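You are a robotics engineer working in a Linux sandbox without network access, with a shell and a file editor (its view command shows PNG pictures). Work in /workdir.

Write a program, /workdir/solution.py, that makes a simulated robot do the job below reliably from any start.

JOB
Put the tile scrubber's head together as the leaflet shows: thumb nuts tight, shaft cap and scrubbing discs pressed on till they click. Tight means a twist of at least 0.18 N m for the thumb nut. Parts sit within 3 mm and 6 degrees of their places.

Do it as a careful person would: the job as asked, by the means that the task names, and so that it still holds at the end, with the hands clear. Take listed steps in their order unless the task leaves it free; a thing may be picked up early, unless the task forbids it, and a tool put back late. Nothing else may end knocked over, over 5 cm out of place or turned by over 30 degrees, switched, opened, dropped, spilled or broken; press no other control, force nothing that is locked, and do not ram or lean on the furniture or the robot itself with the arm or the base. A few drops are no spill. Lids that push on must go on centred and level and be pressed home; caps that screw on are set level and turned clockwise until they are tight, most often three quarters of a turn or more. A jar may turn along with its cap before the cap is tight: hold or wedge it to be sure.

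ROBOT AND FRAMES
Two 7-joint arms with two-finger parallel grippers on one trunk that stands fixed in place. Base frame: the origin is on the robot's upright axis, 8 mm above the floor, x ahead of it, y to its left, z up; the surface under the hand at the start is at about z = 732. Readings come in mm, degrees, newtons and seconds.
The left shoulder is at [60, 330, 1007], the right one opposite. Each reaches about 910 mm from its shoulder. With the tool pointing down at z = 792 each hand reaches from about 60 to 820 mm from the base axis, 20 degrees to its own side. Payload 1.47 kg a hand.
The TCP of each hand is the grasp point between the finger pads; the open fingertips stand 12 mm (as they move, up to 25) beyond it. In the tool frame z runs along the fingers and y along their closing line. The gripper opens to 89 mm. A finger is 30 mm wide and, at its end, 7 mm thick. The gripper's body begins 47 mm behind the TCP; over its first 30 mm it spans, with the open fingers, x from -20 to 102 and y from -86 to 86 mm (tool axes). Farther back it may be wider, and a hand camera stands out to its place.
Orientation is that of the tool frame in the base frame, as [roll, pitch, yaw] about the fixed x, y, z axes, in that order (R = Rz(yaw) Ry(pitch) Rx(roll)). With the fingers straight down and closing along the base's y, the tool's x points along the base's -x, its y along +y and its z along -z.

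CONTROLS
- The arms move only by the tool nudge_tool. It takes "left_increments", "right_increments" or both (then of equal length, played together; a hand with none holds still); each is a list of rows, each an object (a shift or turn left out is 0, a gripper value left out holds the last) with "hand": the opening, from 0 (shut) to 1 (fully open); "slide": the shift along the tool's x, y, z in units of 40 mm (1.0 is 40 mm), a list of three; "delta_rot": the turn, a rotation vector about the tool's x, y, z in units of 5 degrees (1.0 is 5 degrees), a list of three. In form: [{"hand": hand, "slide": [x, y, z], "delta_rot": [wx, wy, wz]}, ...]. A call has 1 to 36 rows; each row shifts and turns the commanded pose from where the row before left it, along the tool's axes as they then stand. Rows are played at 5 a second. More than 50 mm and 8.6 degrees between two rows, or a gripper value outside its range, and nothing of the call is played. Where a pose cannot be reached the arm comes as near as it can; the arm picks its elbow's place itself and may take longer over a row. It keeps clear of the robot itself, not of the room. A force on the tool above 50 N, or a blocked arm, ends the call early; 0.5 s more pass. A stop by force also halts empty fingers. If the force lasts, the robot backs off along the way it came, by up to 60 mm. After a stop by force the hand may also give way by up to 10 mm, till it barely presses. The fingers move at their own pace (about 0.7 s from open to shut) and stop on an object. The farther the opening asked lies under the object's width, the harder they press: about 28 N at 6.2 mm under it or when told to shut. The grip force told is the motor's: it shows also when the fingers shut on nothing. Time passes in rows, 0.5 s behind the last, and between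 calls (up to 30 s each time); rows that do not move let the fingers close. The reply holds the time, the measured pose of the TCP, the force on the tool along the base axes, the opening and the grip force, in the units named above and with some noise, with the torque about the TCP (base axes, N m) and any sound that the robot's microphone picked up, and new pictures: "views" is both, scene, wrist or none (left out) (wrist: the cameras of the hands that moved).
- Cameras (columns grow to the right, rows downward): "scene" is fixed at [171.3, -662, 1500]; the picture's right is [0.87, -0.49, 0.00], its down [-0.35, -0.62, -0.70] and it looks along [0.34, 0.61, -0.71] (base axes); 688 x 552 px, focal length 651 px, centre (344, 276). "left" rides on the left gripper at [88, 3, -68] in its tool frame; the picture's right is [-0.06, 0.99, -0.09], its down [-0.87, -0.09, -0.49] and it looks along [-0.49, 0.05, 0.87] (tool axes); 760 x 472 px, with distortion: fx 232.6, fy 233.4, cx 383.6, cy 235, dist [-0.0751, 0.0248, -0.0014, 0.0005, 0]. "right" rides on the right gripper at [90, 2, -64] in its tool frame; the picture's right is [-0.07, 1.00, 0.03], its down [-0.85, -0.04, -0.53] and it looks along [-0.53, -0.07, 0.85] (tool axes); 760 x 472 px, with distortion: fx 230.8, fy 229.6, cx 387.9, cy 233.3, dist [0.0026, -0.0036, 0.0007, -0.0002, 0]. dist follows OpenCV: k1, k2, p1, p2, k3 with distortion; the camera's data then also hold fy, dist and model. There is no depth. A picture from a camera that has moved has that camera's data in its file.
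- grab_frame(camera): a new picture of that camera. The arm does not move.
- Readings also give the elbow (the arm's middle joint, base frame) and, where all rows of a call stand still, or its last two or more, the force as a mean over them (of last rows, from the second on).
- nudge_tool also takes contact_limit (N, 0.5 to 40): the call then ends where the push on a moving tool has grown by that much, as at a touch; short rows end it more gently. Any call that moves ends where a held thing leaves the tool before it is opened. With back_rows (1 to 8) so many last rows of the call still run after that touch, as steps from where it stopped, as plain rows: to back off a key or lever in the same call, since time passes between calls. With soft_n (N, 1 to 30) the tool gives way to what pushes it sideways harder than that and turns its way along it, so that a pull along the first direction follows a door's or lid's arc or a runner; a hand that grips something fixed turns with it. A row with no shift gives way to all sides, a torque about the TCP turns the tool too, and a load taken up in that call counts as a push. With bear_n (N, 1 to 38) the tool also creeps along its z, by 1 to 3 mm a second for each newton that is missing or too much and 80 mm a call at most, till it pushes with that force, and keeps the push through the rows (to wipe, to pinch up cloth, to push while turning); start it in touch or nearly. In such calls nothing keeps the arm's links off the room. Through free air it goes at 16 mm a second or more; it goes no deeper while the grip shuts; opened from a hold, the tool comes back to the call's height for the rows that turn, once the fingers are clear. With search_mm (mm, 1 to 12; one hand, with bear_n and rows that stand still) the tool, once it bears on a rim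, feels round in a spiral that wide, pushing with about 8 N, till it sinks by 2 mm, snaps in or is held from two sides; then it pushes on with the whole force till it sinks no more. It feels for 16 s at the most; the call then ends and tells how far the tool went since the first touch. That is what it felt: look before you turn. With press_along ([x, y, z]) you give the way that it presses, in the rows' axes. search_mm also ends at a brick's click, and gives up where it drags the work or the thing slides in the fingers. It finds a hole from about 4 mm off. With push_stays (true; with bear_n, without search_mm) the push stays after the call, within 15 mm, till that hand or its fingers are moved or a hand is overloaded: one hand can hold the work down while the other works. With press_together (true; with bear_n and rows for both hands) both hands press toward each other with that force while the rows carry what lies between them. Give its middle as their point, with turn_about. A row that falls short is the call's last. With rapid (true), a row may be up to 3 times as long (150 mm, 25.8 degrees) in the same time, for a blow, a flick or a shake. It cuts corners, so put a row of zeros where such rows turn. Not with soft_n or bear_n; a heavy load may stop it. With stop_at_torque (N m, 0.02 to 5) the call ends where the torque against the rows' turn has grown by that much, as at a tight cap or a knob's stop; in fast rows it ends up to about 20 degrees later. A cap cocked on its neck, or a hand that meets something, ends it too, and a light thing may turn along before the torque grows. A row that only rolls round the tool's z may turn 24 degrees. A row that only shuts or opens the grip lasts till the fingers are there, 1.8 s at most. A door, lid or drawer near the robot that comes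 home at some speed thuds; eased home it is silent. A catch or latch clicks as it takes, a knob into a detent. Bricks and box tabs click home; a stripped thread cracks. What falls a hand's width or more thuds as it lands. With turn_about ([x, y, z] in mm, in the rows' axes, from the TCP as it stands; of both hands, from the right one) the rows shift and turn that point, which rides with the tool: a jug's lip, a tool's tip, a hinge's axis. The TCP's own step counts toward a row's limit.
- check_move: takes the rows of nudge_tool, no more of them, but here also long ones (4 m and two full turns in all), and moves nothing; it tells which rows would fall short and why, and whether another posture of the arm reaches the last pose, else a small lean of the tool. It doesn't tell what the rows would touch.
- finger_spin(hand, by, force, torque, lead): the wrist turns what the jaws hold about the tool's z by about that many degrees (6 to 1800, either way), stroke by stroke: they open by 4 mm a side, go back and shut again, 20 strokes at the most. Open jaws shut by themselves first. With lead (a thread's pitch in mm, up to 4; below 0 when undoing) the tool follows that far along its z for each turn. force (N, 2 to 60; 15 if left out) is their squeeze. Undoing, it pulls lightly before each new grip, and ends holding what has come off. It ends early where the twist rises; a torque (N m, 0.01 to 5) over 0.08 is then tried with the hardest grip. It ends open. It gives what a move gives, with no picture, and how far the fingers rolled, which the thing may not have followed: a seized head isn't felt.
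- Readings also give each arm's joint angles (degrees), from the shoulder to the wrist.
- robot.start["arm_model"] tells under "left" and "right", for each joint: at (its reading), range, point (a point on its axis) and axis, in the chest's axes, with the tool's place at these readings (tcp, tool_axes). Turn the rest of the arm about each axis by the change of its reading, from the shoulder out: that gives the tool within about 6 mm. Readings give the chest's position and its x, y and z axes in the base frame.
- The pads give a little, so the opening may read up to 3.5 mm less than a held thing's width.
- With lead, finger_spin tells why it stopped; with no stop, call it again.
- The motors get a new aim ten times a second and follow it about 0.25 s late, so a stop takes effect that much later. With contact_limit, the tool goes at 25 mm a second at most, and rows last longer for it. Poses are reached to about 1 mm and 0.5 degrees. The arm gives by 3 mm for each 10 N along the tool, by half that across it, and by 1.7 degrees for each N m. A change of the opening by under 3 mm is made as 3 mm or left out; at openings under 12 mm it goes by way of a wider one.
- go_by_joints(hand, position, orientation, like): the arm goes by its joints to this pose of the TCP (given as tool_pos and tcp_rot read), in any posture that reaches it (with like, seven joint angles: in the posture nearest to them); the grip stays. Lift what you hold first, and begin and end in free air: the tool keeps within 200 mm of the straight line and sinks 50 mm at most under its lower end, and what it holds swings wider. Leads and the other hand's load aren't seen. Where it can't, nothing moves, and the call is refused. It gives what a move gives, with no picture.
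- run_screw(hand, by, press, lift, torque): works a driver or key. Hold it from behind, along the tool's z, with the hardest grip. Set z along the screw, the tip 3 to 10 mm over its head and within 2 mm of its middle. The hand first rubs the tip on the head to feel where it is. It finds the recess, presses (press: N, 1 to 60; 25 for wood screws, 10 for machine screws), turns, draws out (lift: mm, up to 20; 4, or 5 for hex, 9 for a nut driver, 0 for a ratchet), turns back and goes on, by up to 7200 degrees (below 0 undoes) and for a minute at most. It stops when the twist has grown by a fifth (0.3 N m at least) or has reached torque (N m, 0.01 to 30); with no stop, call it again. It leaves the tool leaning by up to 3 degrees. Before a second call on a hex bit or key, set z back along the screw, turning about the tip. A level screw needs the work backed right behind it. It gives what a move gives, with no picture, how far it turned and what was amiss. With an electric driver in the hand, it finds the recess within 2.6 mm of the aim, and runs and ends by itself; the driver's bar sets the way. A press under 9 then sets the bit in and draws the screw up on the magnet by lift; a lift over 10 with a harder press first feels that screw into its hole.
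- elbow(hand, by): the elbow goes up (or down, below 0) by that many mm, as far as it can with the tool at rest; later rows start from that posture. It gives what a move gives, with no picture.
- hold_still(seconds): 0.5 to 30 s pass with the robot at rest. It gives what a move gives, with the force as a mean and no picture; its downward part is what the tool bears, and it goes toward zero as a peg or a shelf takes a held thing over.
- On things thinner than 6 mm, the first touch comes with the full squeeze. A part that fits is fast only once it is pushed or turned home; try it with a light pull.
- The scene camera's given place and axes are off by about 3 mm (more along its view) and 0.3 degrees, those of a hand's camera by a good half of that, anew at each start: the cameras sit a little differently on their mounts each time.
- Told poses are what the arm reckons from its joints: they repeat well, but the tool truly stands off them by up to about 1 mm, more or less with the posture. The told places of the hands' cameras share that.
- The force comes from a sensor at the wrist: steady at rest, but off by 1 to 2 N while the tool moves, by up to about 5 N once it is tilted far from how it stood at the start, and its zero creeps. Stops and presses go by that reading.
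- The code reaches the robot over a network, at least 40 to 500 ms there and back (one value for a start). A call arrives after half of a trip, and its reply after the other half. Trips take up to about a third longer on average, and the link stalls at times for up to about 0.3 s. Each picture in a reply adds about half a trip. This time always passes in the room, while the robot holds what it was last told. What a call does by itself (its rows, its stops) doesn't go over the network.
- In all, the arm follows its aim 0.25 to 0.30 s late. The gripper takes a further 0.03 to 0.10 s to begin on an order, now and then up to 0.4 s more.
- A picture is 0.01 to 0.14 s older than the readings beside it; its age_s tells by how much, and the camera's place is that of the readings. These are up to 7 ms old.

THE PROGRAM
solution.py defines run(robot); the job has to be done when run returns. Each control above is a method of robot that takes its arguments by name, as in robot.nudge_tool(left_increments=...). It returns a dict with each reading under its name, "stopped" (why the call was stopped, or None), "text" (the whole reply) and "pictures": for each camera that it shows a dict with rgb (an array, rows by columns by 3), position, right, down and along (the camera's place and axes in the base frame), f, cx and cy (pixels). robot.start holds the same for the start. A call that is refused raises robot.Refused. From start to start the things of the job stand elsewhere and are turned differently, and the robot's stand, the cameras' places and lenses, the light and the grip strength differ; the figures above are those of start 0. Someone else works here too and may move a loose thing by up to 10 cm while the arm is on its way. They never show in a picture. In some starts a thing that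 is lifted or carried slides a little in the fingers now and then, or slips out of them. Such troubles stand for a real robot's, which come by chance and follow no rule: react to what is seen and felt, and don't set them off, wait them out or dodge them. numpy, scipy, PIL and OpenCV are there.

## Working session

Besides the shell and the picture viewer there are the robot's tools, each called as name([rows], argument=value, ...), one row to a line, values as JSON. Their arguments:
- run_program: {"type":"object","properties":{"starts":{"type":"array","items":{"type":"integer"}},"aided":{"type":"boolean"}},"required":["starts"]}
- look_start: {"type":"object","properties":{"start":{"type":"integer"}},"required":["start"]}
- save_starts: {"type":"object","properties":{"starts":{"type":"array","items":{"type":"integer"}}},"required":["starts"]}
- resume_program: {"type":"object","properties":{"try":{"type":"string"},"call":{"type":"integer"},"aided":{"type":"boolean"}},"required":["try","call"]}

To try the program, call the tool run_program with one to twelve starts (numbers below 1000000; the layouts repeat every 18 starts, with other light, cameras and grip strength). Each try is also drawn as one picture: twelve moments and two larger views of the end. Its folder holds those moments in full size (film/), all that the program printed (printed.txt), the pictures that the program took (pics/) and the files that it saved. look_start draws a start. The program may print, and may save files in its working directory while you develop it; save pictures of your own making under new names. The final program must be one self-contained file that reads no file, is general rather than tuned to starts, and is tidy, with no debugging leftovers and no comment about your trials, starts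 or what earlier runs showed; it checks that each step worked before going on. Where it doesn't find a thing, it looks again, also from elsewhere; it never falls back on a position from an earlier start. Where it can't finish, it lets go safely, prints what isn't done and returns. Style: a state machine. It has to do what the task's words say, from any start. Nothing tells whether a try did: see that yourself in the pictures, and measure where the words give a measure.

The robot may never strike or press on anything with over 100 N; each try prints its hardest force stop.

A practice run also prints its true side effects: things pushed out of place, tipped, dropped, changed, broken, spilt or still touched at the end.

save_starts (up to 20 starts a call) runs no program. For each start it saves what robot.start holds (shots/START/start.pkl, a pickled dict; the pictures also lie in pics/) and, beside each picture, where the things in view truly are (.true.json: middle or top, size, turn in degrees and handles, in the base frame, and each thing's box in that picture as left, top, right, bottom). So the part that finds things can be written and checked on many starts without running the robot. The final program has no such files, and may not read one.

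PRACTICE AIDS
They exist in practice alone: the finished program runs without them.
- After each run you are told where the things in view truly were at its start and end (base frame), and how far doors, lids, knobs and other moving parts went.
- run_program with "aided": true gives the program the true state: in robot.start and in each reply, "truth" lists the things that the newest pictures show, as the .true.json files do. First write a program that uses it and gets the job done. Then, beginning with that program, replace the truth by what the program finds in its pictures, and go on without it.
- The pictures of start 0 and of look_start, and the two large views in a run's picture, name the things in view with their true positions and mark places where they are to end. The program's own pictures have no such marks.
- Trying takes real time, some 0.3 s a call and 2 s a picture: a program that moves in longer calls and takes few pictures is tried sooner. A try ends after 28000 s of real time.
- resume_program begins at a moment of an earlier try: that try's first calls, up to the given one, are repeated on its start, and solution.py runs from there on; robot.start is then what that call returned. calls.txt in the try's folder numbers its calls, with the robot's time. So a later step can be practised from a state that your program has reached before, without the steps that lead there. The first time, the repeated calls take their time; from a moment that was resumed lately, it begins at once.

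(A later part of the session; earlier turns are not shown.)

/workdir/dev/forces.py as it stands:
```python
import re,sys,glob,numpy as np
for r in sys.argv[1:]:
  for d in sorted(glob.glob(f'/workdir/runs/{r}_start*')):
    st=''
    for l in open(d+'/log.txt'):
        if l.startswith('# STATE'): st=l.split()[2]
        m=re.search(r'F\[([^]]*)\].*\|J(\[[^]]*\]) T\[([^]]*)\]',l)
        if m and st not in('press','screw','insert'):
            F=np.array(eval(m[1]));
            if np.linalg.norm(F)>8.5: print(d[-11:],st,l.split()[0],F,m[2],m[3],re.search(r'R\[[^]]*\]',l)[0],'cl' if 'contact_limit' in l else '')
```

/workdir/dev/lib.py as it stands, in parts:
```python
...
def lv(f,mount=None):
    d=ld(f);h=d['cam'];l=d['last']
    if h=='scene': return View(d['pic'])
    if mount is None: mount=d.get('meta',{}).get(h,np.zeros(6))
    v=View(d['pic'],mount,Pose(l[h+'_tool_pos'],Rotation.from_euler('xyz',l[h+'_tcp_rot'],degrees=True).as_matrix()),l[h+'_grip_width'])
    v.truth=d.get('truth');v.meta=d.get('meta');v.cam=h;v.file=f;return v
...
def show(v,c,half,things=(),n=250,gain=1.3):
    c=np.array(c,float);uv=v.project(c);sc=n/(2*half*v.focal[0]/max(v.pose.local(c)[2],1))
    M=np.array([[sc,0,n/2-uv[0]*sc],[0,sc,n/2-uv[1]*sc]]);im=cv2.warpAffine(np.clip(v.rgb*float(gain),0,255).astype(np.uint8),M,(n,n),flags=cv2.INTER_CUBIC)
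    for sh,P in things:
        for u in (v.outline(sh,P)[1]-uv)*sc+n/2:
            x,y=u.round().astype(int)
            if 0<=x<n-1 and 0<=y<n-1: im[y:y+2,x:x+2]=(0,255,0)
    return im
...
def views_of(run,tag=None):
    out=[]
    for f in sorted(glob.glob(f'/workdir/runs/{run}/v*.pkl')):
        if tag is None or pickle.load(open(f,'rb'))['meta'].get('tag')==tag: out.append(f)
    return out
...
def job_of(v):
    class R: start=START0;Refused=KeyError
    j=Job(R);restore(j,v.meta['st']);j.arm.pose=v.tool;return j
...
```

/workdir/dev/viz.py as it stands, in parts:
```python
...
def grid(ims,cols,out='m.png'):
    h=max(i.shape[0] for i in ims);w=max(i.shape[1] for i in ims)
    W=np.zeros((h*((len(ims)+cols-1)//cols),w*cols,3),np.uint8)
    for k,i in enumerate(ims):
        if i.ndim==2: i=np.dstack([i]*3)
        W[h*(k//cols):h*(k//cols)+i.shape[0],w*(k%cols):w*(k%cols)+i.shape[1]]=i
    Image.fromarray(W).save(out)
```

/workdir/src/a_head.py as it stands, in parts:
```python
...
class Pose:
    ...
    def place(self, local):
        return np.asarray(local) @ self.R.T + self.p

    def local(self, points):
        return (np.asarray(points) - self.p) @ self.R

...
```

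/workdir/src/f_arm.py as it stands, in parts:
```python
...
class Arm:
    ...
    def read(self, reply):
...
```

run_program(starts=[20,21,22,25,28,29,34,36])

```text
start 20: the program ran to its end; ended at 2094 s after 982 calls; force stops 0; side effects: none; picture: runs/019_start20/film.png
truly, at the start (base frame, mm): brass pinion middle [394.0, 35.0, 760.0], turned -55.0 degrees; gear cover middle [645.0, -114.0, 760.0], turned 61.0 degrees; bronze bush middle [436.0, 379.0, 760.0], turned -65.0 degrees; nylon gear middle [399.0, -25.0, 766.0], turned -179.0 degrees; bronze bush middle [479.0, 415.0, 760.0], turned 105.0 degrees; nylon gear middle [416.0, -141.0, 766.0], turned -25.0 degrees; bronze bush middle [397.0, 421.0, 760.0], turned 36.0 degrees; nylon gear middle [411.0, 106.0, 766.0], turned -55.0 degrees; shaft cap middle [394.0, 201.0, 755.0], turned 62.0 degrees; thumb nut middle [441.0, 443.0, 757.0], turned 135.0 degrees; scrubbing disc middle [554.0, 312.0, 764.0], turned -179.0 degrees; thumb nut middle [594.0, 457.0, 757.0], turned -132.0 degrees; scrubbing disc middle [628.0, 398.0, 764.0], turned -152.0 degrees; thumb nut middle [418.0, 320.0, 757.0], turned 6.0 degrees; scrubbing disc middle [667.0, 248.0, 764.0], turned -163.0 degrees; scrubber housing middle [589.0, 74.0, 784.0], turned -87.0 degrees
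truly, at the end (base frame, mm): brass pinion middle [560.0, 72.0, 797.0], turned -43.0 degrees; gear cover middle [645.0, -114.0, 760.0], turned 61.0 degrees; bronze bush middle [573.0, 131.0, 792.0], turned 159.0 degrees; nylon gear middle [399.0, -25.0, 766.0], turned -179.0 degrees; bronze bush middle [541.0, 35.0, 794.0], turned 82.0 degrees; nylon gear middle [416.0, -141.0, 766.0], turned -25.0 degrees; bronze bush middle [537.0, 108.0, 794.0], turned -18.0 degrees; nylon gear middle [411.0, 106.0, 766.0], turned -55.0 degrees; shaft cap middle [560.0, 72.0, 814.0], turned 14.0 degrees; thumb nut middle [441.0, 443.0, 757.0], turned 135.0 degrees; scrubbing disc middle [554.0, 312.0, 764.0], turned -179.0 degrees; thumb nut middle [595.0, 457.0, 757.0], turned -132.0 degrees; scrubbing disc middle [628.0, 398.0, 764.0], turned -152.0 degrees; thumb nut middle [418.0, 320.0, 757.0], turned 6.0 degrees; scrubbing disc middle [667.0, 248.0, 764.0], turned -163.0 degrees
align: test drop shaft cap
align: test drop bush
align: test drop bush
approach: no hand can get at the bush
approach: no hand can get at the bush
approach: no hand can get at the bush
inspect: the bush is not where it was seen
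approach: no hand can get at the bush
approach: no hand can get at the bush
approach: no hand can get at the bush
align: the left arm was stopped: stopped in row 7 (left hand): the held thing left the tool; the commanded pose is now the measured one
inspect: the bush is not where it was seen
approach: no hand can get at the bush
approach: no hand can get at the bush
approach: no hand can get at the bush
inspect: the bush is not where it was seen
approach: no hand can get at the bush
approach: no hand can get at the bush
approach: no hand can get at the bush
approach: no hand can get at the bush
approach: no hand can get at the bush
approach: no hand can get at the bush
approach: no hand can get at the bush
inspect: the bush is not where it was seen
approach: no hand can get at the bush
Not fitted: bush, gear, gear, gear, cover, thumb nut, thumb nut, thumb nut, scrubbing disc, scrubbing disc, scrubbing disc

start 21: the program ran to its end; ended at 847 s after 555 calls; force stops 0; side effects: none; picture: runs/019_start21/film.png
truly, at the start (base frame, mm): brass pinion middle [500.0, 370.0, 768.0], turned 1.0 degrees; gear cover middle [701.0, -266.0, 769.0], turned 63.0 degrees; bronze bush middle [464.0, 308.0, 768.0], turned -31.0 degrees; nylon gear middle [508.0, -400.0, 774.0], turned -57.0 degrees; bronze bush middle [686.0, 146.0, 768.0], turned 7.0 degrees; nylon gear middle [542.0, -236.0, 774.0], turned -6.0 degrees; bronze bush middle [656.0, 244.0, 768.0], turned -113.0 degrees; nylon gear middle [636.0, 335.0, 774.0], turned -154.0 degrees; shaft cap middle [698.0, -115.0, 763.0], turned -34.0 degrees; thumb nut middle [721.0, 262.0, 765.0], turned 172.0 degrees; scrubbing disc middle [478.0, -82.0, 773.0], turned 151.0 degrees; thumb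 nut middle [450.0, 139.0, 765.0], turned 165.0 degrees; scrubbing disc middle [458.0, 10.0, 773.0], turned 84.0 degrees; thumb nut middle [424.0, 352.0, 765.0], turned 125.0 degrees; scrubbing disc middle [582.0, 177.0, 773.0], turned 14.0 degrees; scrubber housing middle [644.0, -2.0, 793.0], turned -84.0 degrees
truly, at the end (base frame, mm): gear cover middle [617.0, -4.0, 823.0], turned 36.0 degrees; nylon gear middle [600.0, -43.0, 811.0], turned 172.0 degrees; nylon gear middle [658.0, 1.0, 811.0], turned 80.0 degrees; nylon gear middle [593.0, 30.0, 811.0], turned -113.0 degrees; thumb nut middle [721.0, 262.0, 765.0], turned 172.0 degrees; scrubbing disc middle [479.0, -82.0, 773.0], turned 151.0 degrees; thumb nut middle [654.0, -56.0, 829.0], turned -77.0 degrees; scrubbing disc middle [458.0, 10.0, 773.0], turned 84.0 degrees; thumb nut middle [553.0, -11.0, 829.0], turned 130.0 degrees; scrubbing disc middle [578.0, 199.0, 773.0], turned 28.0 degrees
align: the left arm was stopped: stopped in row 7 (left hand): the held thing left the tool; the commanded pose is now the measured one
align: test drop gear
align: test drop gear
align: test drop gear
align: test drop cover
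align: test drop thumb nut
align: test drop thumb nut
Not fitted: thumb nut, scrubbing disc, scrubbing disc, scrubbing disc

start 22: the program ran to its end; ended at 635 s after 419 calls; force stops 0; side effects: none; picture: runs/019_start22/film.png
truly, at the start (base frame, mm): brass pinion middle [389.0, 235.0, 764.0], turned -158.0 degrees; gear cover middle [613.0, -287.0, 765.0], turned 1.0 degrees; bronze bush middle [517.0, 358.0, 764.0], turned 66.0 degrees; nylon gear middle [480.0, -141.0, 770.0], turned 96.0 degrees; bronze bush middle [462.0, 243.0, 764.0], turned 95.0 degrees; nylon gear middle [541.0, 157.0, 770.0], turned -49.0 degrees; bronze bush middle [616.0, 289.0, 764.0], turned 20.0 degrees; nylon gear middle [595.0, 372.0, 770.0], turned 160.0 degrees; shaft cap middle [622.0, 165.0, 759.0], turned 59.0 degrees; thumb nut middle [620.0, 201.0, 761.0], turned 144.0 degrees; scrubbing disc middle [425.0, -13.0, 769.0], turned -12.0 degrees; thumb nut middle [371.0, 296.0, 761.0], turned 65.0 degrees; scrubbing disc middle [409.0, -226.0, 769.0], turned -37.0 degrees; thumb nut middle [453.0, 286.0, 761.0], turned -32.0 degrees; scrubbing disc middle [452.0, -334.0, 769.0], turned 35.0 degrees; scrubber housing middle [591.0, -14.0, 789.0], turned -86.0 degrees
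truly, at the end (base frame, mm): brass pinion middle [565.0, -16.0, 801.0], turned 68.0 degrees; gear cover middle [613.0, -287.0, 765.0], turned 1.0 degrees; bronze bush middle [546.0, -54.0, 798.0], turned 15.0 degrees; nylon gear middle [483.0, -137.0, 770.0], turned 100.0 degrees; nylon gear middle [541.0, 18.0, 807.0], turned -55.0 degrees; bronze bush middle [607.0, -13.0, 798.0], turned 12.0 degrees; nylon gear middle [595.0, 372.0, 770.0], turned 160.0 degrees; shaft cap middle [564.0, -16.0, 819.0], turned 38.0 degrees; thumb nut middle [620.0, 201.0, 761.0], turned 144.0 degrees; scrubbing disc middle [425.0, -13.0, 769.0], turned -12.0 degrees; thumb nut middle [371.0, 296.0, 761.0], turned 65.0 degrees; scrubbing disc middle [409.0, -226.0, 769.0], turned -37.0 degrees; thumb nut middle [453.0, 286.0, 761.0], turned -32.0 degrees; scrubbing disc middle [452.0, -334.0, 769.0], turned 35.0 degrees
align: test drop pinion
align: test drop shaft cap
align: test drop bush
align: test drop bush
align: test drop bush
align: test drop gear
Not fitted: gear, gear, cover, thumb nut, thumb nut, thumb nut, scrubbing disc, scrubbing disc, scrubbing disc

start 25: the program ran to its end; ended at 747 s after 530 calls; force stops 0; side effects: none; picture: runs/019_start25/film.png
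truly, at the start (base frame, mm): brass pinion middle [544.0, 385.0, 757.0], turned -116.0 degrees; gear cover middle [634.0, -226.0, 758.0], turned -125.0 degrees; bronze bush middle [422.0, 86.0, 757.0], turned 130.0 degrees; nylon gear middle [549.0, 265.0, 763.0], turned 31.0 degrees; bronze bush middle [728.0, 225.0, 757.0], turned -147.0 degrees; nylon gear middle [646.0, 181.0, 763.0], turned -17.0 degrees; bronze bush middle [415.0, 271.0, 757.0], turned -141.0 degrees; nylon gear middle [656.0, 398.0, 763.0], turned 91.0 degrees; shaft cap middle [504.0, 178.0, 752.0], turned 81.0 degrees; thumb nut middle [491.0, 380.0, 754.0], turned 130.0 degrees; scrubbing disc middle [451.0, -88.0, 762.0], turned -5.0 degrees; thumb nut middle [701.0, 313.0, 754.0], turned 59.0 degrees; scrubbing disc middle [464.0, -203.0, 762.0], turned 48.0 degrees; thumb nut middle [445.0, 357.0, 754.0], turned 107.0 degrees; scrubbing disc middle [475.0, -307.0, 762.0], turned -172.0 degrees; scrubber housing middle [624.0, 20.0, 782.0], turned -87.0 degrees
truly, at the end (base frame, mm): gear cover middle [597.0, 20.0, 812.0], turned -87.0 degrees; nylon gear middle [577.0, -18.0, 800.0], turned 14.0 degrees; nylon gear middle [575.0, 55.0, 800.0], turned -53.0 degrees; nylon gear middle [639.0, 22.0, 800.0], turned 80.0 degrees; thumb nut middle [626.0, 76.0, 818.0], turned -147.0 degrees; scrubbing disc middle [452.0, -88.0, 762.0], turned -5.0 degrees; thumb nut middle [533.0, 17.0, 818.0], turned -143.0 degrees; scrubbing disc middle [575.0, 55.0, 822.0], turned 8.0 degrees; thumb nut middle [631.0, -34.0, 818.0], turned 41.0 degrees; scrubbing disc middle [536.0, -132.0, 762.0], turned -174.0 degrees
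align: test drop gear
align: test drop cover
align: test drop thumb nut
align: test drop thumb nut
align: test drop thumb nut
align: test drop scrubbing disc
Not fitted: scrubbing disc, scrubbing disc

start 28: the program ran to its end; ended at 1258 s after 599 calls; force stops 0; side effects: none; picture: runs/019_start28/film.png
truly, at the start (base frame, mm): brass pinion middle [484.0, -367.0, 770.0], turned 16.0 degrees; gear cover middle [671.0, -350.0, 771.0], turned -157.0 degrees; bronze bush middle [490.0, -95.0, 770.0], turned -152.0 degrees; nylon gear middle [483.0, -266.0, 776.0], turned 0.0 degrees; bronze bush middle [672.0, 206.0, 770.0], turned 42.0 degrees; nylon gear middle [613.0, 142.0, 776.0], turned -20.0 degrees; bronze bush middle [663.0, 316.0, 770.0], turned -97.0 degrees; nylon gear middle [478.0, -190.0, 776.0], turned -141.0 degrees; shaft cap middle [452.0, -81.0, 765.0], turned 6.0 degrees; thumb nut middle [462.0, 287.0, 767.0], turned 36.0 degrees; scrubbing disc middle [584.0, 249.0, 775.0], turned -175.0 degrees; thumb nut middle [420.0, 239.0, 767.0], turned 65.0 degrees; scrubbing disc middle [492.0, 86.0, 775.0], turned 54.0 degrees; thumb nut middle [439.0, 179.0, 767.0], turned -142.0 degrees; scrubbing disc middle [728.0, 144.0, 775.0], turned 122.0 degrees; scrubber housing middle [647.0, -49.0, 795.0], turned -84.0 degrees
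truly, at the end (base frame, mm): brass pinion middle [610.0, -57.0, 807.0], turned 29.0 degrees; gear cover middle [668.0, -354.0, 771.0], turned -156.0 degrees; bronze bush middle [479.0, -105.0, 770.0], turned -150.0 degrees; nylon gear middle [477.0, -277.0, 776.0], turned 2.0 degrees; bronze bush middle [649.0, 200.0, 770.0], turned 44.0 degrees; nylon gear middle [593.0, 136.0, 776.0], turned -18.0 degrees; bronze bush middle [636.0, 310.0, 770.0], turned -95.0 degrees; nylon gear middle [470.0, -201.0, 776.0], turned -139.0 degrees; shaft cap middle [635.0, -46.0, 799.0], turned -134.0 degrees; thumb nut middle [437.0, 274.0, 767.0], turned 39.0 degrees; scrubbing disc middle [560.0, 242.0, 775.0], turned -173.0 degrees; thumb nut middle [396.0, 246.0, 772.0], turned 1.0 degrees; scrubbing disc middle [518.0, 144.0, 775.0], turned 53.0 degrees; thumb nut middle [417.0, 165.0, 767.0], turned -140.0 degrees; scrubbing disc middle [708.0, 141.0, 775.0], turned 124.0 degrees
align: test drop pinion
align: test drop shaft cap
inspect: the shaft cap is not where it was seen
approach: something has been moved
set_down: the right arm was stopped: stopped in row 5 (right hand): the held thing left the tool; the commanded pose is now the measured one
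inspect: the shaft cap is not where it was seen
inspect: the shaft cap is not where it was seen
inspect: the shaft cap is not where it was seen
inspect: the shaft cap is not where it was seen
inspect: the shaft cap is not where it was seen
pick: the fingers met something on the way in
press: the shaft cap did not click home
approach: something has been moved
approach: something has been moved
Not fitted: shaft cap, bush, bush, bush, gear, gear, gear, cover, thumb nut, thumb nut, thumb nut, scrubbing disc, scrubbing disc, scrubbing disc

start 29: the program ran to its end; ended at 1042 s after 584 calls; force stops 0; side effects: none; picture: runs/019_start29/film.png
truly, at the start (base frame, mm): brass pinion middle [449.0, 58.0, 765.0], turned 163.0 degrees; gear cover middle [637.0, -292.0, 765.0], turned 26.0 degrees; bronze bush middle [562.0, 309.0, 765.0], turned -158.0 degrees; nylon gear middle [637.0, 80.0, 771.0], turned 164.0 degrees; bronze bush middle [472.0, 206.0, 765.0], turned -91.0 degrees; nylon gear middle [561.0, -404.0, 771.0], turned -111.0 degrees; bronze bush middle [765.0, 240.0, 765.0], turned 165.0 degrees; nylon gear middle [492.0, -132.0, 771.0], turned 48.0 degrees; shaft cap middle [532.0, -186.0, 760.0], turned -158.0 degrees; thumb nut middle [589.0, 123.0, 762.0], turned -31.0 degrees; scrubbing disc middle [461.0, -221.0, 769.0], turned -59.0 degrees; thumb nut middle [720.0, 68.0, 762.0], turned -68.0 degrees; scrubbing disc middle [680.0, 253.0, 769.0], turned -75.0 degrees; thumb nut middle [533.0, 239.0, 762.0], turned -103.0 degrees; scrubbing disc middle [754.0, 177.0, 769.0], turned -5.0 degrees; scrubber housing middle [647.0, -60.0, 789.0], turned -92.0 degrees
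truly, at the end (base frame, mm): brass pinion middle [618.0, -59.0, 802.0], turned 136.0 degrees; gear cover middle [637.0, -292.0, 765.0], turned 26.0 degrees; nylon gear middle [638.0, 80.0, 771.0], turned 164.0 degrees; bronze bush middle [598.0, -22.0, 799.0], turned -140.0 degrees; nylon gear middle [595.0, -95.0, 808.0], turned -95.0 degrees; bronze bush middle [659.0, -60.0, 799.0], turned -103.0 degrees; nylon gear middle [492.0, -132.0, 771.0], turned 48.0 degrees; shaft cap middle [618.0, -59.0, 819.0], turned -6.0 degrees; thumb nut middle [589.0, 122.0, 762.0], turned -31.0 degrees; scrubbing disc middle [461.0, -221.0, 769.0], turned -59.0 degrees; thumb nut middle [720.0, 68.0, 762.0], turned -68.0 degrees; scrubbing disc middle [680.0, 253.0, 769.0], turned -75.0 degrees; thumb nut middle [533.0, 239.0, 762.0], turned -103.0 degrees; scrubbing disc middle [754.0, 177.0, 769.0], turned -5.0 degrees
pick: the pinion has moved
approach: something has been moved
align: test drop pinion
align: test drop shaft cap
align: test drop bush
align: test drop bush
align: test drop bush
align: test drop gear
verify: the gear is not seen at its place
align: the right arm was stopped: stopped in row 7 (right hand): the held thing left the tool; the commanded pose is now the measured one
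Not fitted: gear, gear, cover, thumb nut, thumb nut, thumb nut, scrubbing disc, scrubbing disc, scrubbing disc

start 34: the program ran to its end; ended at 894 s after 551 calls; force stops 0; side effects: none; picture: runs/019_start34/film.png
truly, at the start (base frame, mm): brass pinion middle [467.0, 129.0, 759.0], turned -43.0 degrees; gear cover middle [590.0, -395.0, 760.0], turned 44.0 degrees; bronze bush middle [413.0, 61.0, 752.0], turned 84.0 degrees; nylon gear middle [458.0, -394.0, 765.0], turned 168.0 degrees; bronze bush middle [471.0, 28.0, 759.0], turned -179.0 degrees; nylon gear middle [701.0, 1.0, 765.0], turned 147.0 degrees; bronze bush middle [504.0, 7.0, 759.0], turned 45.0 degrees; nylon gear middle [599.0, 171.0, 765.0], turned 126.0 degrees; shaft cap middle [408.0, -27.0, 742.0], turned -150.0 degrees; thumb nut middle [433.0, -227.0, 756.0], turned -138.0 degrees; scrubbing disc middle [456.0, -280.0, 764.0], turned 62.0 degrees; thumb nut middle [718.0, 124.0, 756.0], turned -108.0 degrees; scrubbing disc middle [593.0, -37.0, 764.0], turned -156.0 degrees; thumb nut middle [502.0, 203.0, 756.0], turned -83.0 degrees; scrubbing disc middle [348.0, -542.0, 760.0], turned -92.0 degrees; scrubber housing middle [603.0, -187.0, 784.0], turned -96.0 degrees
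truly, at the end (base frame, mm): brass pinion middle [575.0, -184.0, 796.0], turned -68.0 degrees; gear cover middle [590.0, -395.0, 760.0], turned 44.0 degrees; bronze bush middle [558.0, -147.0, 793.0], turned -78.0 degrees; nylon gear middle [551.0, -219.0, 802.0], turned -146.0 degrees; nylon gear middle [701.0, 1.0, 765.0], turned 147.0 degrees; bronze bush middle [617.0, -188.0, 793.0], turned 25.0 degrees; nylon gear middle [558.0, -147.0, 802.0], turned -33.0 degrees; shaft cap middle [575.0, -185.0, 814.0], turned 72.0 degrees; thumb nut middle [433.0, -227.0, 756.0], turned -138.0 degrees; scrubbing disc middle [456.0, -280.0, 764.0], turned 62.0 degrees; thumb nut middle [718.0, 124.0, 756.0], turned -108.0 degrees; scrubbing disc middle [594.0, -35.0, 764.0], turned -156.0 degrees; thumb nut middle [502.0, 203.0, 756.0], turned -83.0 degrees; scrubbing disc middle [345.0, -542.0, 759.0], turned -91.0 degrees; scrubber housing middle [601.0, -187.0, 784.0], turned -95.0 degrees; tile scrubber board middle [561.0, -182.0, 759.0], turned -96.0 degrees
align: test drop shaft cap
align: test drop bush
align: test drop bush
align: test drop bush
align: test drop gear
align: test drop gear
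Not fitted: gear, cover, thumb nut, thumb nut, thumb nut, scrubbing disc, scrubbing disc, scrubbing disc

start 36: the program ran to its end; ended at 1000 s after 596 calls; force stops 0; side effects: none; picture: runs/019_start36/film.png
truly, at the start (base frame, mm): brass pinion middle [395.0, 279.0, 755.0], turned 0.0 degrees; gear cover middle [579.0, -208.0, 756.0], turned 81.0 degrees; bronze bush middle [438.0, 323.0, 755.0], turned 176.0 degrees; nylon gear middle [457.0, -240.0, 761.0], turned 87.0 degrees; bronze bush middle [640.0, 296.0, 755.0], turned 140.0 degrees; nylon gear middle [623.0, 213.0, 761.0], turned -133.0 degrees; bronze bush middle [478.0, 348.0, 755.0], turned 34.0 degrees; nylon gear middle [385.0, -131.0, 761.0], turned -179.0 degrees; shaft cap middle [401.0, -198.0, 750.0], turned -70.0 degrees; thumb nut middle [406.0, 200.0, 752.0], turned 73.0 degrees; scrubbing disc middle [562.0, 326.0, 760.0], turned -84.0 degrees; thumb nut middle [522.0, 232.0, 752.0], turned -156.0 degrees; scrubbing disc middle [392.0, -33.0, 760.0], turned -101.0 degrees; thumb nut middle [586.0, 145.0, 752.0], turned 126.0 degrees; scrubbing disc middle [459.0, -390.0, 760.0], turned -154.0 degrees; scrubber housing middle [563.0, -4.0, 780.0], turned -85.0 degrees
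truly, at the end (base frame, mm): gear cover middle [534.0, -8.0, 810.0], turned 156.0 degrees; nylon gear middle [576.0, -2.0, 798.0], turned 116.0 degrees; nylon gear middle [509.0, 27.0, 798.0], turned 103.0 degrees; nylon gear middle [517.0, -45.0, 798.0], turned -171.0 degrees; thumb nut middle [514.0, 96.0, 752.0], turned 83.0 degrees; scrubbing disc middle [562.0, 326.0, 760.0], turned -84.0 degrees; thumb nut middle [560.0, 52.0, 816.0], turned -88.0 degrees; scrubbing disc middle [392.0, -33.0, 760.0], turned -101.0 degrees; thumb nut middle [470.0, -13.0, 816.0], turned 115.0 degrees; scrubbing disc middle [459.0, -390.0, 760.0], turned -154.0 degrees
align: the left arm was stopped: stopped in row 9 (left hand): the held thing left the tool; the commanded pose is now the measured one
align: test drop gear
align: test drop gear
inspect: the gear is not where it was seen
align: test drop gear
align: test drop cover
align: test drop thumb nut
align: test drop thumb nut
pick: the fingers met something on the way in
pick: the fingers met something on the way in
pick: the fingers met something on the way in
Not fitted: thumb nut, scrubbing disc, scrubbing disc, scrubbing disc
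```

```bash
cd /workdir; python3 dev/forces.py 019 | cut -c1-150; G='^# (DROP|hunted|FOUND|inspected|TROUBLE|PART|grasp [lr]|close|set down|gone|pressed)'; awk '/DROP 1/{f=1} f' runs/019_start28/log.txt | awk '$1+0>0{n=$1} /^#/{print $0, "@" n}' | grep -E "$G" | sed 's/array//g; s/np.float64//' | cut -c1-150 | head -64
```

```text
019_start21 set_down 303 [-12.9   4.6  31.8] [18,20,9,125,-67,54,139] -0.3,-0.38,0.16 R[177.1,-45.9,62.3] 
019_start28 pick 165 [  3.6   3.8 -21.4] [7,43,33,89,-22,52,-73] 0.27,-0.01,0.1 R[178.9,-5.1,120.3] 
# DROP 1 shaft cap [  0.31   0.54 115.84] @
# TROUBLE test drop shaft cap @
# hunted 0 @109
# FOUND 14 + 1 missing [] odd [('shaft cap', 38, 0.44)] @109
# PART shaft cap [-150.93  235.93    9.62] 37.8 to [0. 0. 0.] @109
# inspected [-153.68  238.3     5.55] 41.03 0.13 @119
# TROUBLE the shaft cap is not where it was seen @119
# hunted 12 (0.65, 3, ([-38.,  82.,  27.])) (0.22, 36, ([ 12., 195.,  33.])) (0.18, 9, ([-162.,  247.,    9.])) (0.15, 17, ([-152.,  247.,   21.])) @1
# FOUND 14 + 1 missing [] odd [('shaft cap', 3, 0.65)] @130
# PART shaft cap [-38.06  82.16  26.88] 2.76 to [0. 0. 0.] @130
# inspected [-38.01  82.27  25.57] 4.22 0.45 @140
# grasp right ((120.09780741506991), ([4.19, 0.46, 0.  ])) 0 16.0 28.0 [-10.    0.   25.2] @143
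# gone scrubbing disc [-112.91  150.78   15.5 ] 0.08 @145
# TROUBLE something has been moved @145
# PART shaft cap [-38.01  82.27  25.96] 4.22 to [0. 0. 0.] @145
# inspected [-38.04  82.38  25.94] 5.27 0.48 @155
# grasp right ((120.10793832503401), ([5.2 , 0.82, 0.  ])) 0 16.0 28.0 [-10.    0.   25.2] @158
# close 0.35 [-0.03 -1.99  0.  ] @162
# set down costs [8.79 8.8  8.8 ] @165
# TROUBLE the right arm was stopped: stopped in row 5 (right hand): the held thing left the tool; the commanded pose is now the measured one @167
# hunted 0 @179
# FOUND 14 + 1 missing [] odd [('shaft cap', 13, 0.47)] @179
# FOUND 11 + 1 missing ['gear', 'thumb nut'] odd [('shaft cap', 52, 0.34)] @199
# PART shaft cap [-208.38  322.31   -2.01] 52.19 to [0. 0. 0.] @199
# inspected [-212.89  316.33   -2.82] 95.85 0.09 @209
# TROUBLE the shaft cap is not where it was seen @209
# hunted 27 (0.44, 24, ([-95., 215.,  16.])) (0.43, 23, ([-61., 187.,   6.])) (0.42, 89, ([-44., 286.,  34.])) (0.41, 23, ([-67., 184.,  11.])) @220
# FOUND 12 + 1 missing ['shaft cap', 'gear'] odd [('thumb nut', 80, 0.58), ('gear', 158, 0.44)] @220
# FOUND 14 + 1 missing [] odd [('thumb nut', 128, 0.43), ('shaft cap', 0, 0.47)] @250
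# PART shaft cap [-193.82  334.87   -6.  ] 0.0 to [0. 0. 0.] @250
# inspected [-193.84  322.3    -4.12] 28.25 0.22 @260
# TROUBLE the shaft cap is not where it was seen @260
# hunted 45 (0.46, 41, ([-78., 189.,  30.])) (0.44, 68, ([-84., 200.,  26.])) (0.44, 84, ([-99., 197.,  24.])) (0.42, 20, ([-76., 210.,  31.])) @271
# FOUND 13 + 1 missing ['shaft cap'] odd [('thumb nut', 128, 0.43)] @271
# hunted 14 (0.54, 11, ([-77.,  -5.,  49.])) (0.46, 2, ([-77.,  -6.,  48.])) (0.45, 8, ([19., 52., 48.])) (0.44, 4, ([ 21., -59.,  48.])) @341
# FOUND 14 + 1 missing [] odd [('thumb nut', 53, 0.36), ('shaft cap', 11, 0.54)] @341
# PART shaft cap [-76.72  -5.38  48.68] 10.71 to [0. 0. 0.] @341
# inspected [-76.98  -6.3   47.85] 3.0 0.42 @351
# TROUBLE the shaft cap is not where it was seen @351
# hunted 0 @362
# FOUND 14 + 1 missing [] odd [('thumb nut', 53, 0.36), ('shaft cap', 132, 0.44)] @362
# PART shaft cap [103.99 156.54   9.29] 131.97 to [0. 0. 0.] @362
# inspected [103.11 164.31   6.78] 135.92 0.29 @372
# TROUBLE the shaft cap is not where it was seen @372
# hunted 0 @383
# FOUND 14 + 1 missing [] odd [('thumb nut', 53, 0.36), ('shaft cap', 92, 0.33)] @383
# PART shaft cap [-56.03  73.59  14.99] 92.29 to [0. 0. 0.] @383
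# inspected [-54.96  80.25   2.88] 6.09 0.24 @393
# TROUBLE the shaft cap is not where it was seen @393
# hunted 24 (0.75, 2, ([ 21., -59.,  48.])) (0.49, 3, ([ 21., -60.,  48.])) (0.49, 8, ([-12.,  -5.,  55.])) (0.49, 8, ([-12.,  -5.,  54.])) @404
# FOUND 14 + 1 missing [] odd [('thumb nut', 53, 0.36), ('shaft cap', 2, 0.75)] @404
# PART shaft cap [ 20.94 -59.38  47.64] 1.85 to [0. 0. 0.] @404
# inspected [ 21.1  -59.58  47.59] 1.88 0.39 @414
# grasp right ((-30.141333169760724), ([-31.25, -53.39,   0.  ])) 60 16.0 28.0 [ 0.43 -0.   25.45] @417
# close 0.47 [-0.09 -0.53  0.  ] @421
# TROUBLE the fingers met something on the way in @422
# hunted 58 (0.59, 11, ([-77.,  -5.,  48.])) (0.55, 91, ([-23., -53.,  41.])) (0.53, 8, ([-77.,  -5.,  48.])) (0.49, 5, ([ 20., -60.,  47.])) @493
# FOUND 14 + 1 missing [] odd [('thumb nut', 87, 0.57), ('shaft cap', 91, 0.55)] @493
# PART shaft cap [-22.62 -53.18  41.02] 91.05 to [0. 0. 0.] @493
# inspected [-22.61 -53.22  41.19] 91.68 0.49 @503
# grasp right ((-67.63680276833924), ([29.3 , 12.05,  0.  ])) 60 16.0 28.0 [10.43  0.   22.95] @506
# close 0.42 [-0.69  0.42  0.  ] @510
# set down costs [12.19 12.22 12.33] @513
# PART shaft cap [ -53.6  -171.24    6.  ] 0.0 to [0. 0. 0.] @528
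```

```bash
cd /workdir && cat > dev/t3.py <<'E'
exec(open('dev/lib.py').read())
ims=[]
V=[lv(f) for f in views_of('019_start28','retrieve')[:4]];j=job_of(V[0]);b=j.bench
ims+=[show(v,b.housing.place([0,0,40]),110,n=380) for v in V[1:]]
V=[lv(f) for f in views_of('019_start20','inspect')[-4:]];j=job_of(V[0]);b=j.bench;p=j.part;print(b.housing.local(p.middle),p.pose.tilt,p.pose.axis)
ims+=[show(v,p.middle,50,[(p.kind.shape,p.pose)],n=380) for v in V[1:]]
viz.grid(ims,3)
E
python3 dev/t3.py; grep -E '^# (inspected|grasp costs)' runs/019_start20/log.txt | tail -8; dev/lg 019_start21 296 307 170
```

```text
[15.91 58.06 42.92] 101.13530474394314 [-0.17 -0.97 -0.19]
# grasp costs [1014.8  1014.8  1015.07]
# inspected [15.63 57.81 42.79] 100.94 0.51
# grasp costs [1014.82 1014.82 1015.08]
# inspected [15.6  57.67 42.86] 100.83 0.5
# grasp costs [1014.82 1014.82 1015.08]
# inspected [16.23 59.81 49.89] 24.81 0.2
# inspected [15.64 57.8  42.78] 101.29 0.52
# grasp costs [1014.83 1014.83 1015.09]
# gone scrubbing disc [-16.88 183.26  15.52] 0.2
# STATE pick
297 t477.3 l n=2 P[628.3,168.0,838.3] R[-180.0,13.5,-11.9] F[-0.2,-0.4,-0.2] Tz-0.01 w71.0 
# close 0.57 [ 0.89 -0.1   0.  ]
299 t480.1 l n=9 cl=5 P[618.5,170.6,797.5] R[179.9,13.5,-11.9] F[-0.5,-0.8,-0.5] Tz-0.02 w71.0 
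300 t481.9 l n=1 P[618.5,170.4,797.8] R[179.9,13.4,-11.9] F[-0.6,-0.7,-0.5] Tz-0.02 w59.3 
# held [-3.17 -0.02 17.06]
301 t482.9 l n=2 P[618.3,170.4,813.3] R[179.9,13.4,-11.9] F[-0.4,-1.2,-1.2] Tz-0.04 w59.3 
# STATE set_down
# set down costs [10.89 10.89 10.89]
303 t488.1 l n=20 P[537.6,235.6,811.1] R[177.1,-45.9,62.3] F[-12.9,4.6,31.8] Tz0.16 w59.3 
304 t489.2 l n=9 cl=2.5 P[537.7,235.4,812.0] R[176.6,-46.0,62.7] F[-0.6,-0.4,3.4] Tz0.18 w59.3 { row 2: touch}
305 t490.6 l n=1 P[537.6,235.5,812.1] R[176.7,-46.0,62.7] F[1.6,-0.6,-0.3] Tz0.22 w71.0 
306 t492.0 l n=4 P[528.9,220.1,839.8] R[177.2,-45.8,62.2] F[1.8,-0.2,-0.4] Tz0.21 w71.0 
307 t493.8 l n=2 P[529.1,219.3,894.8] R[177.2,-45.8,62.3] F[1.8,-0.2,0.0] Tz0.21 w71.0 
```

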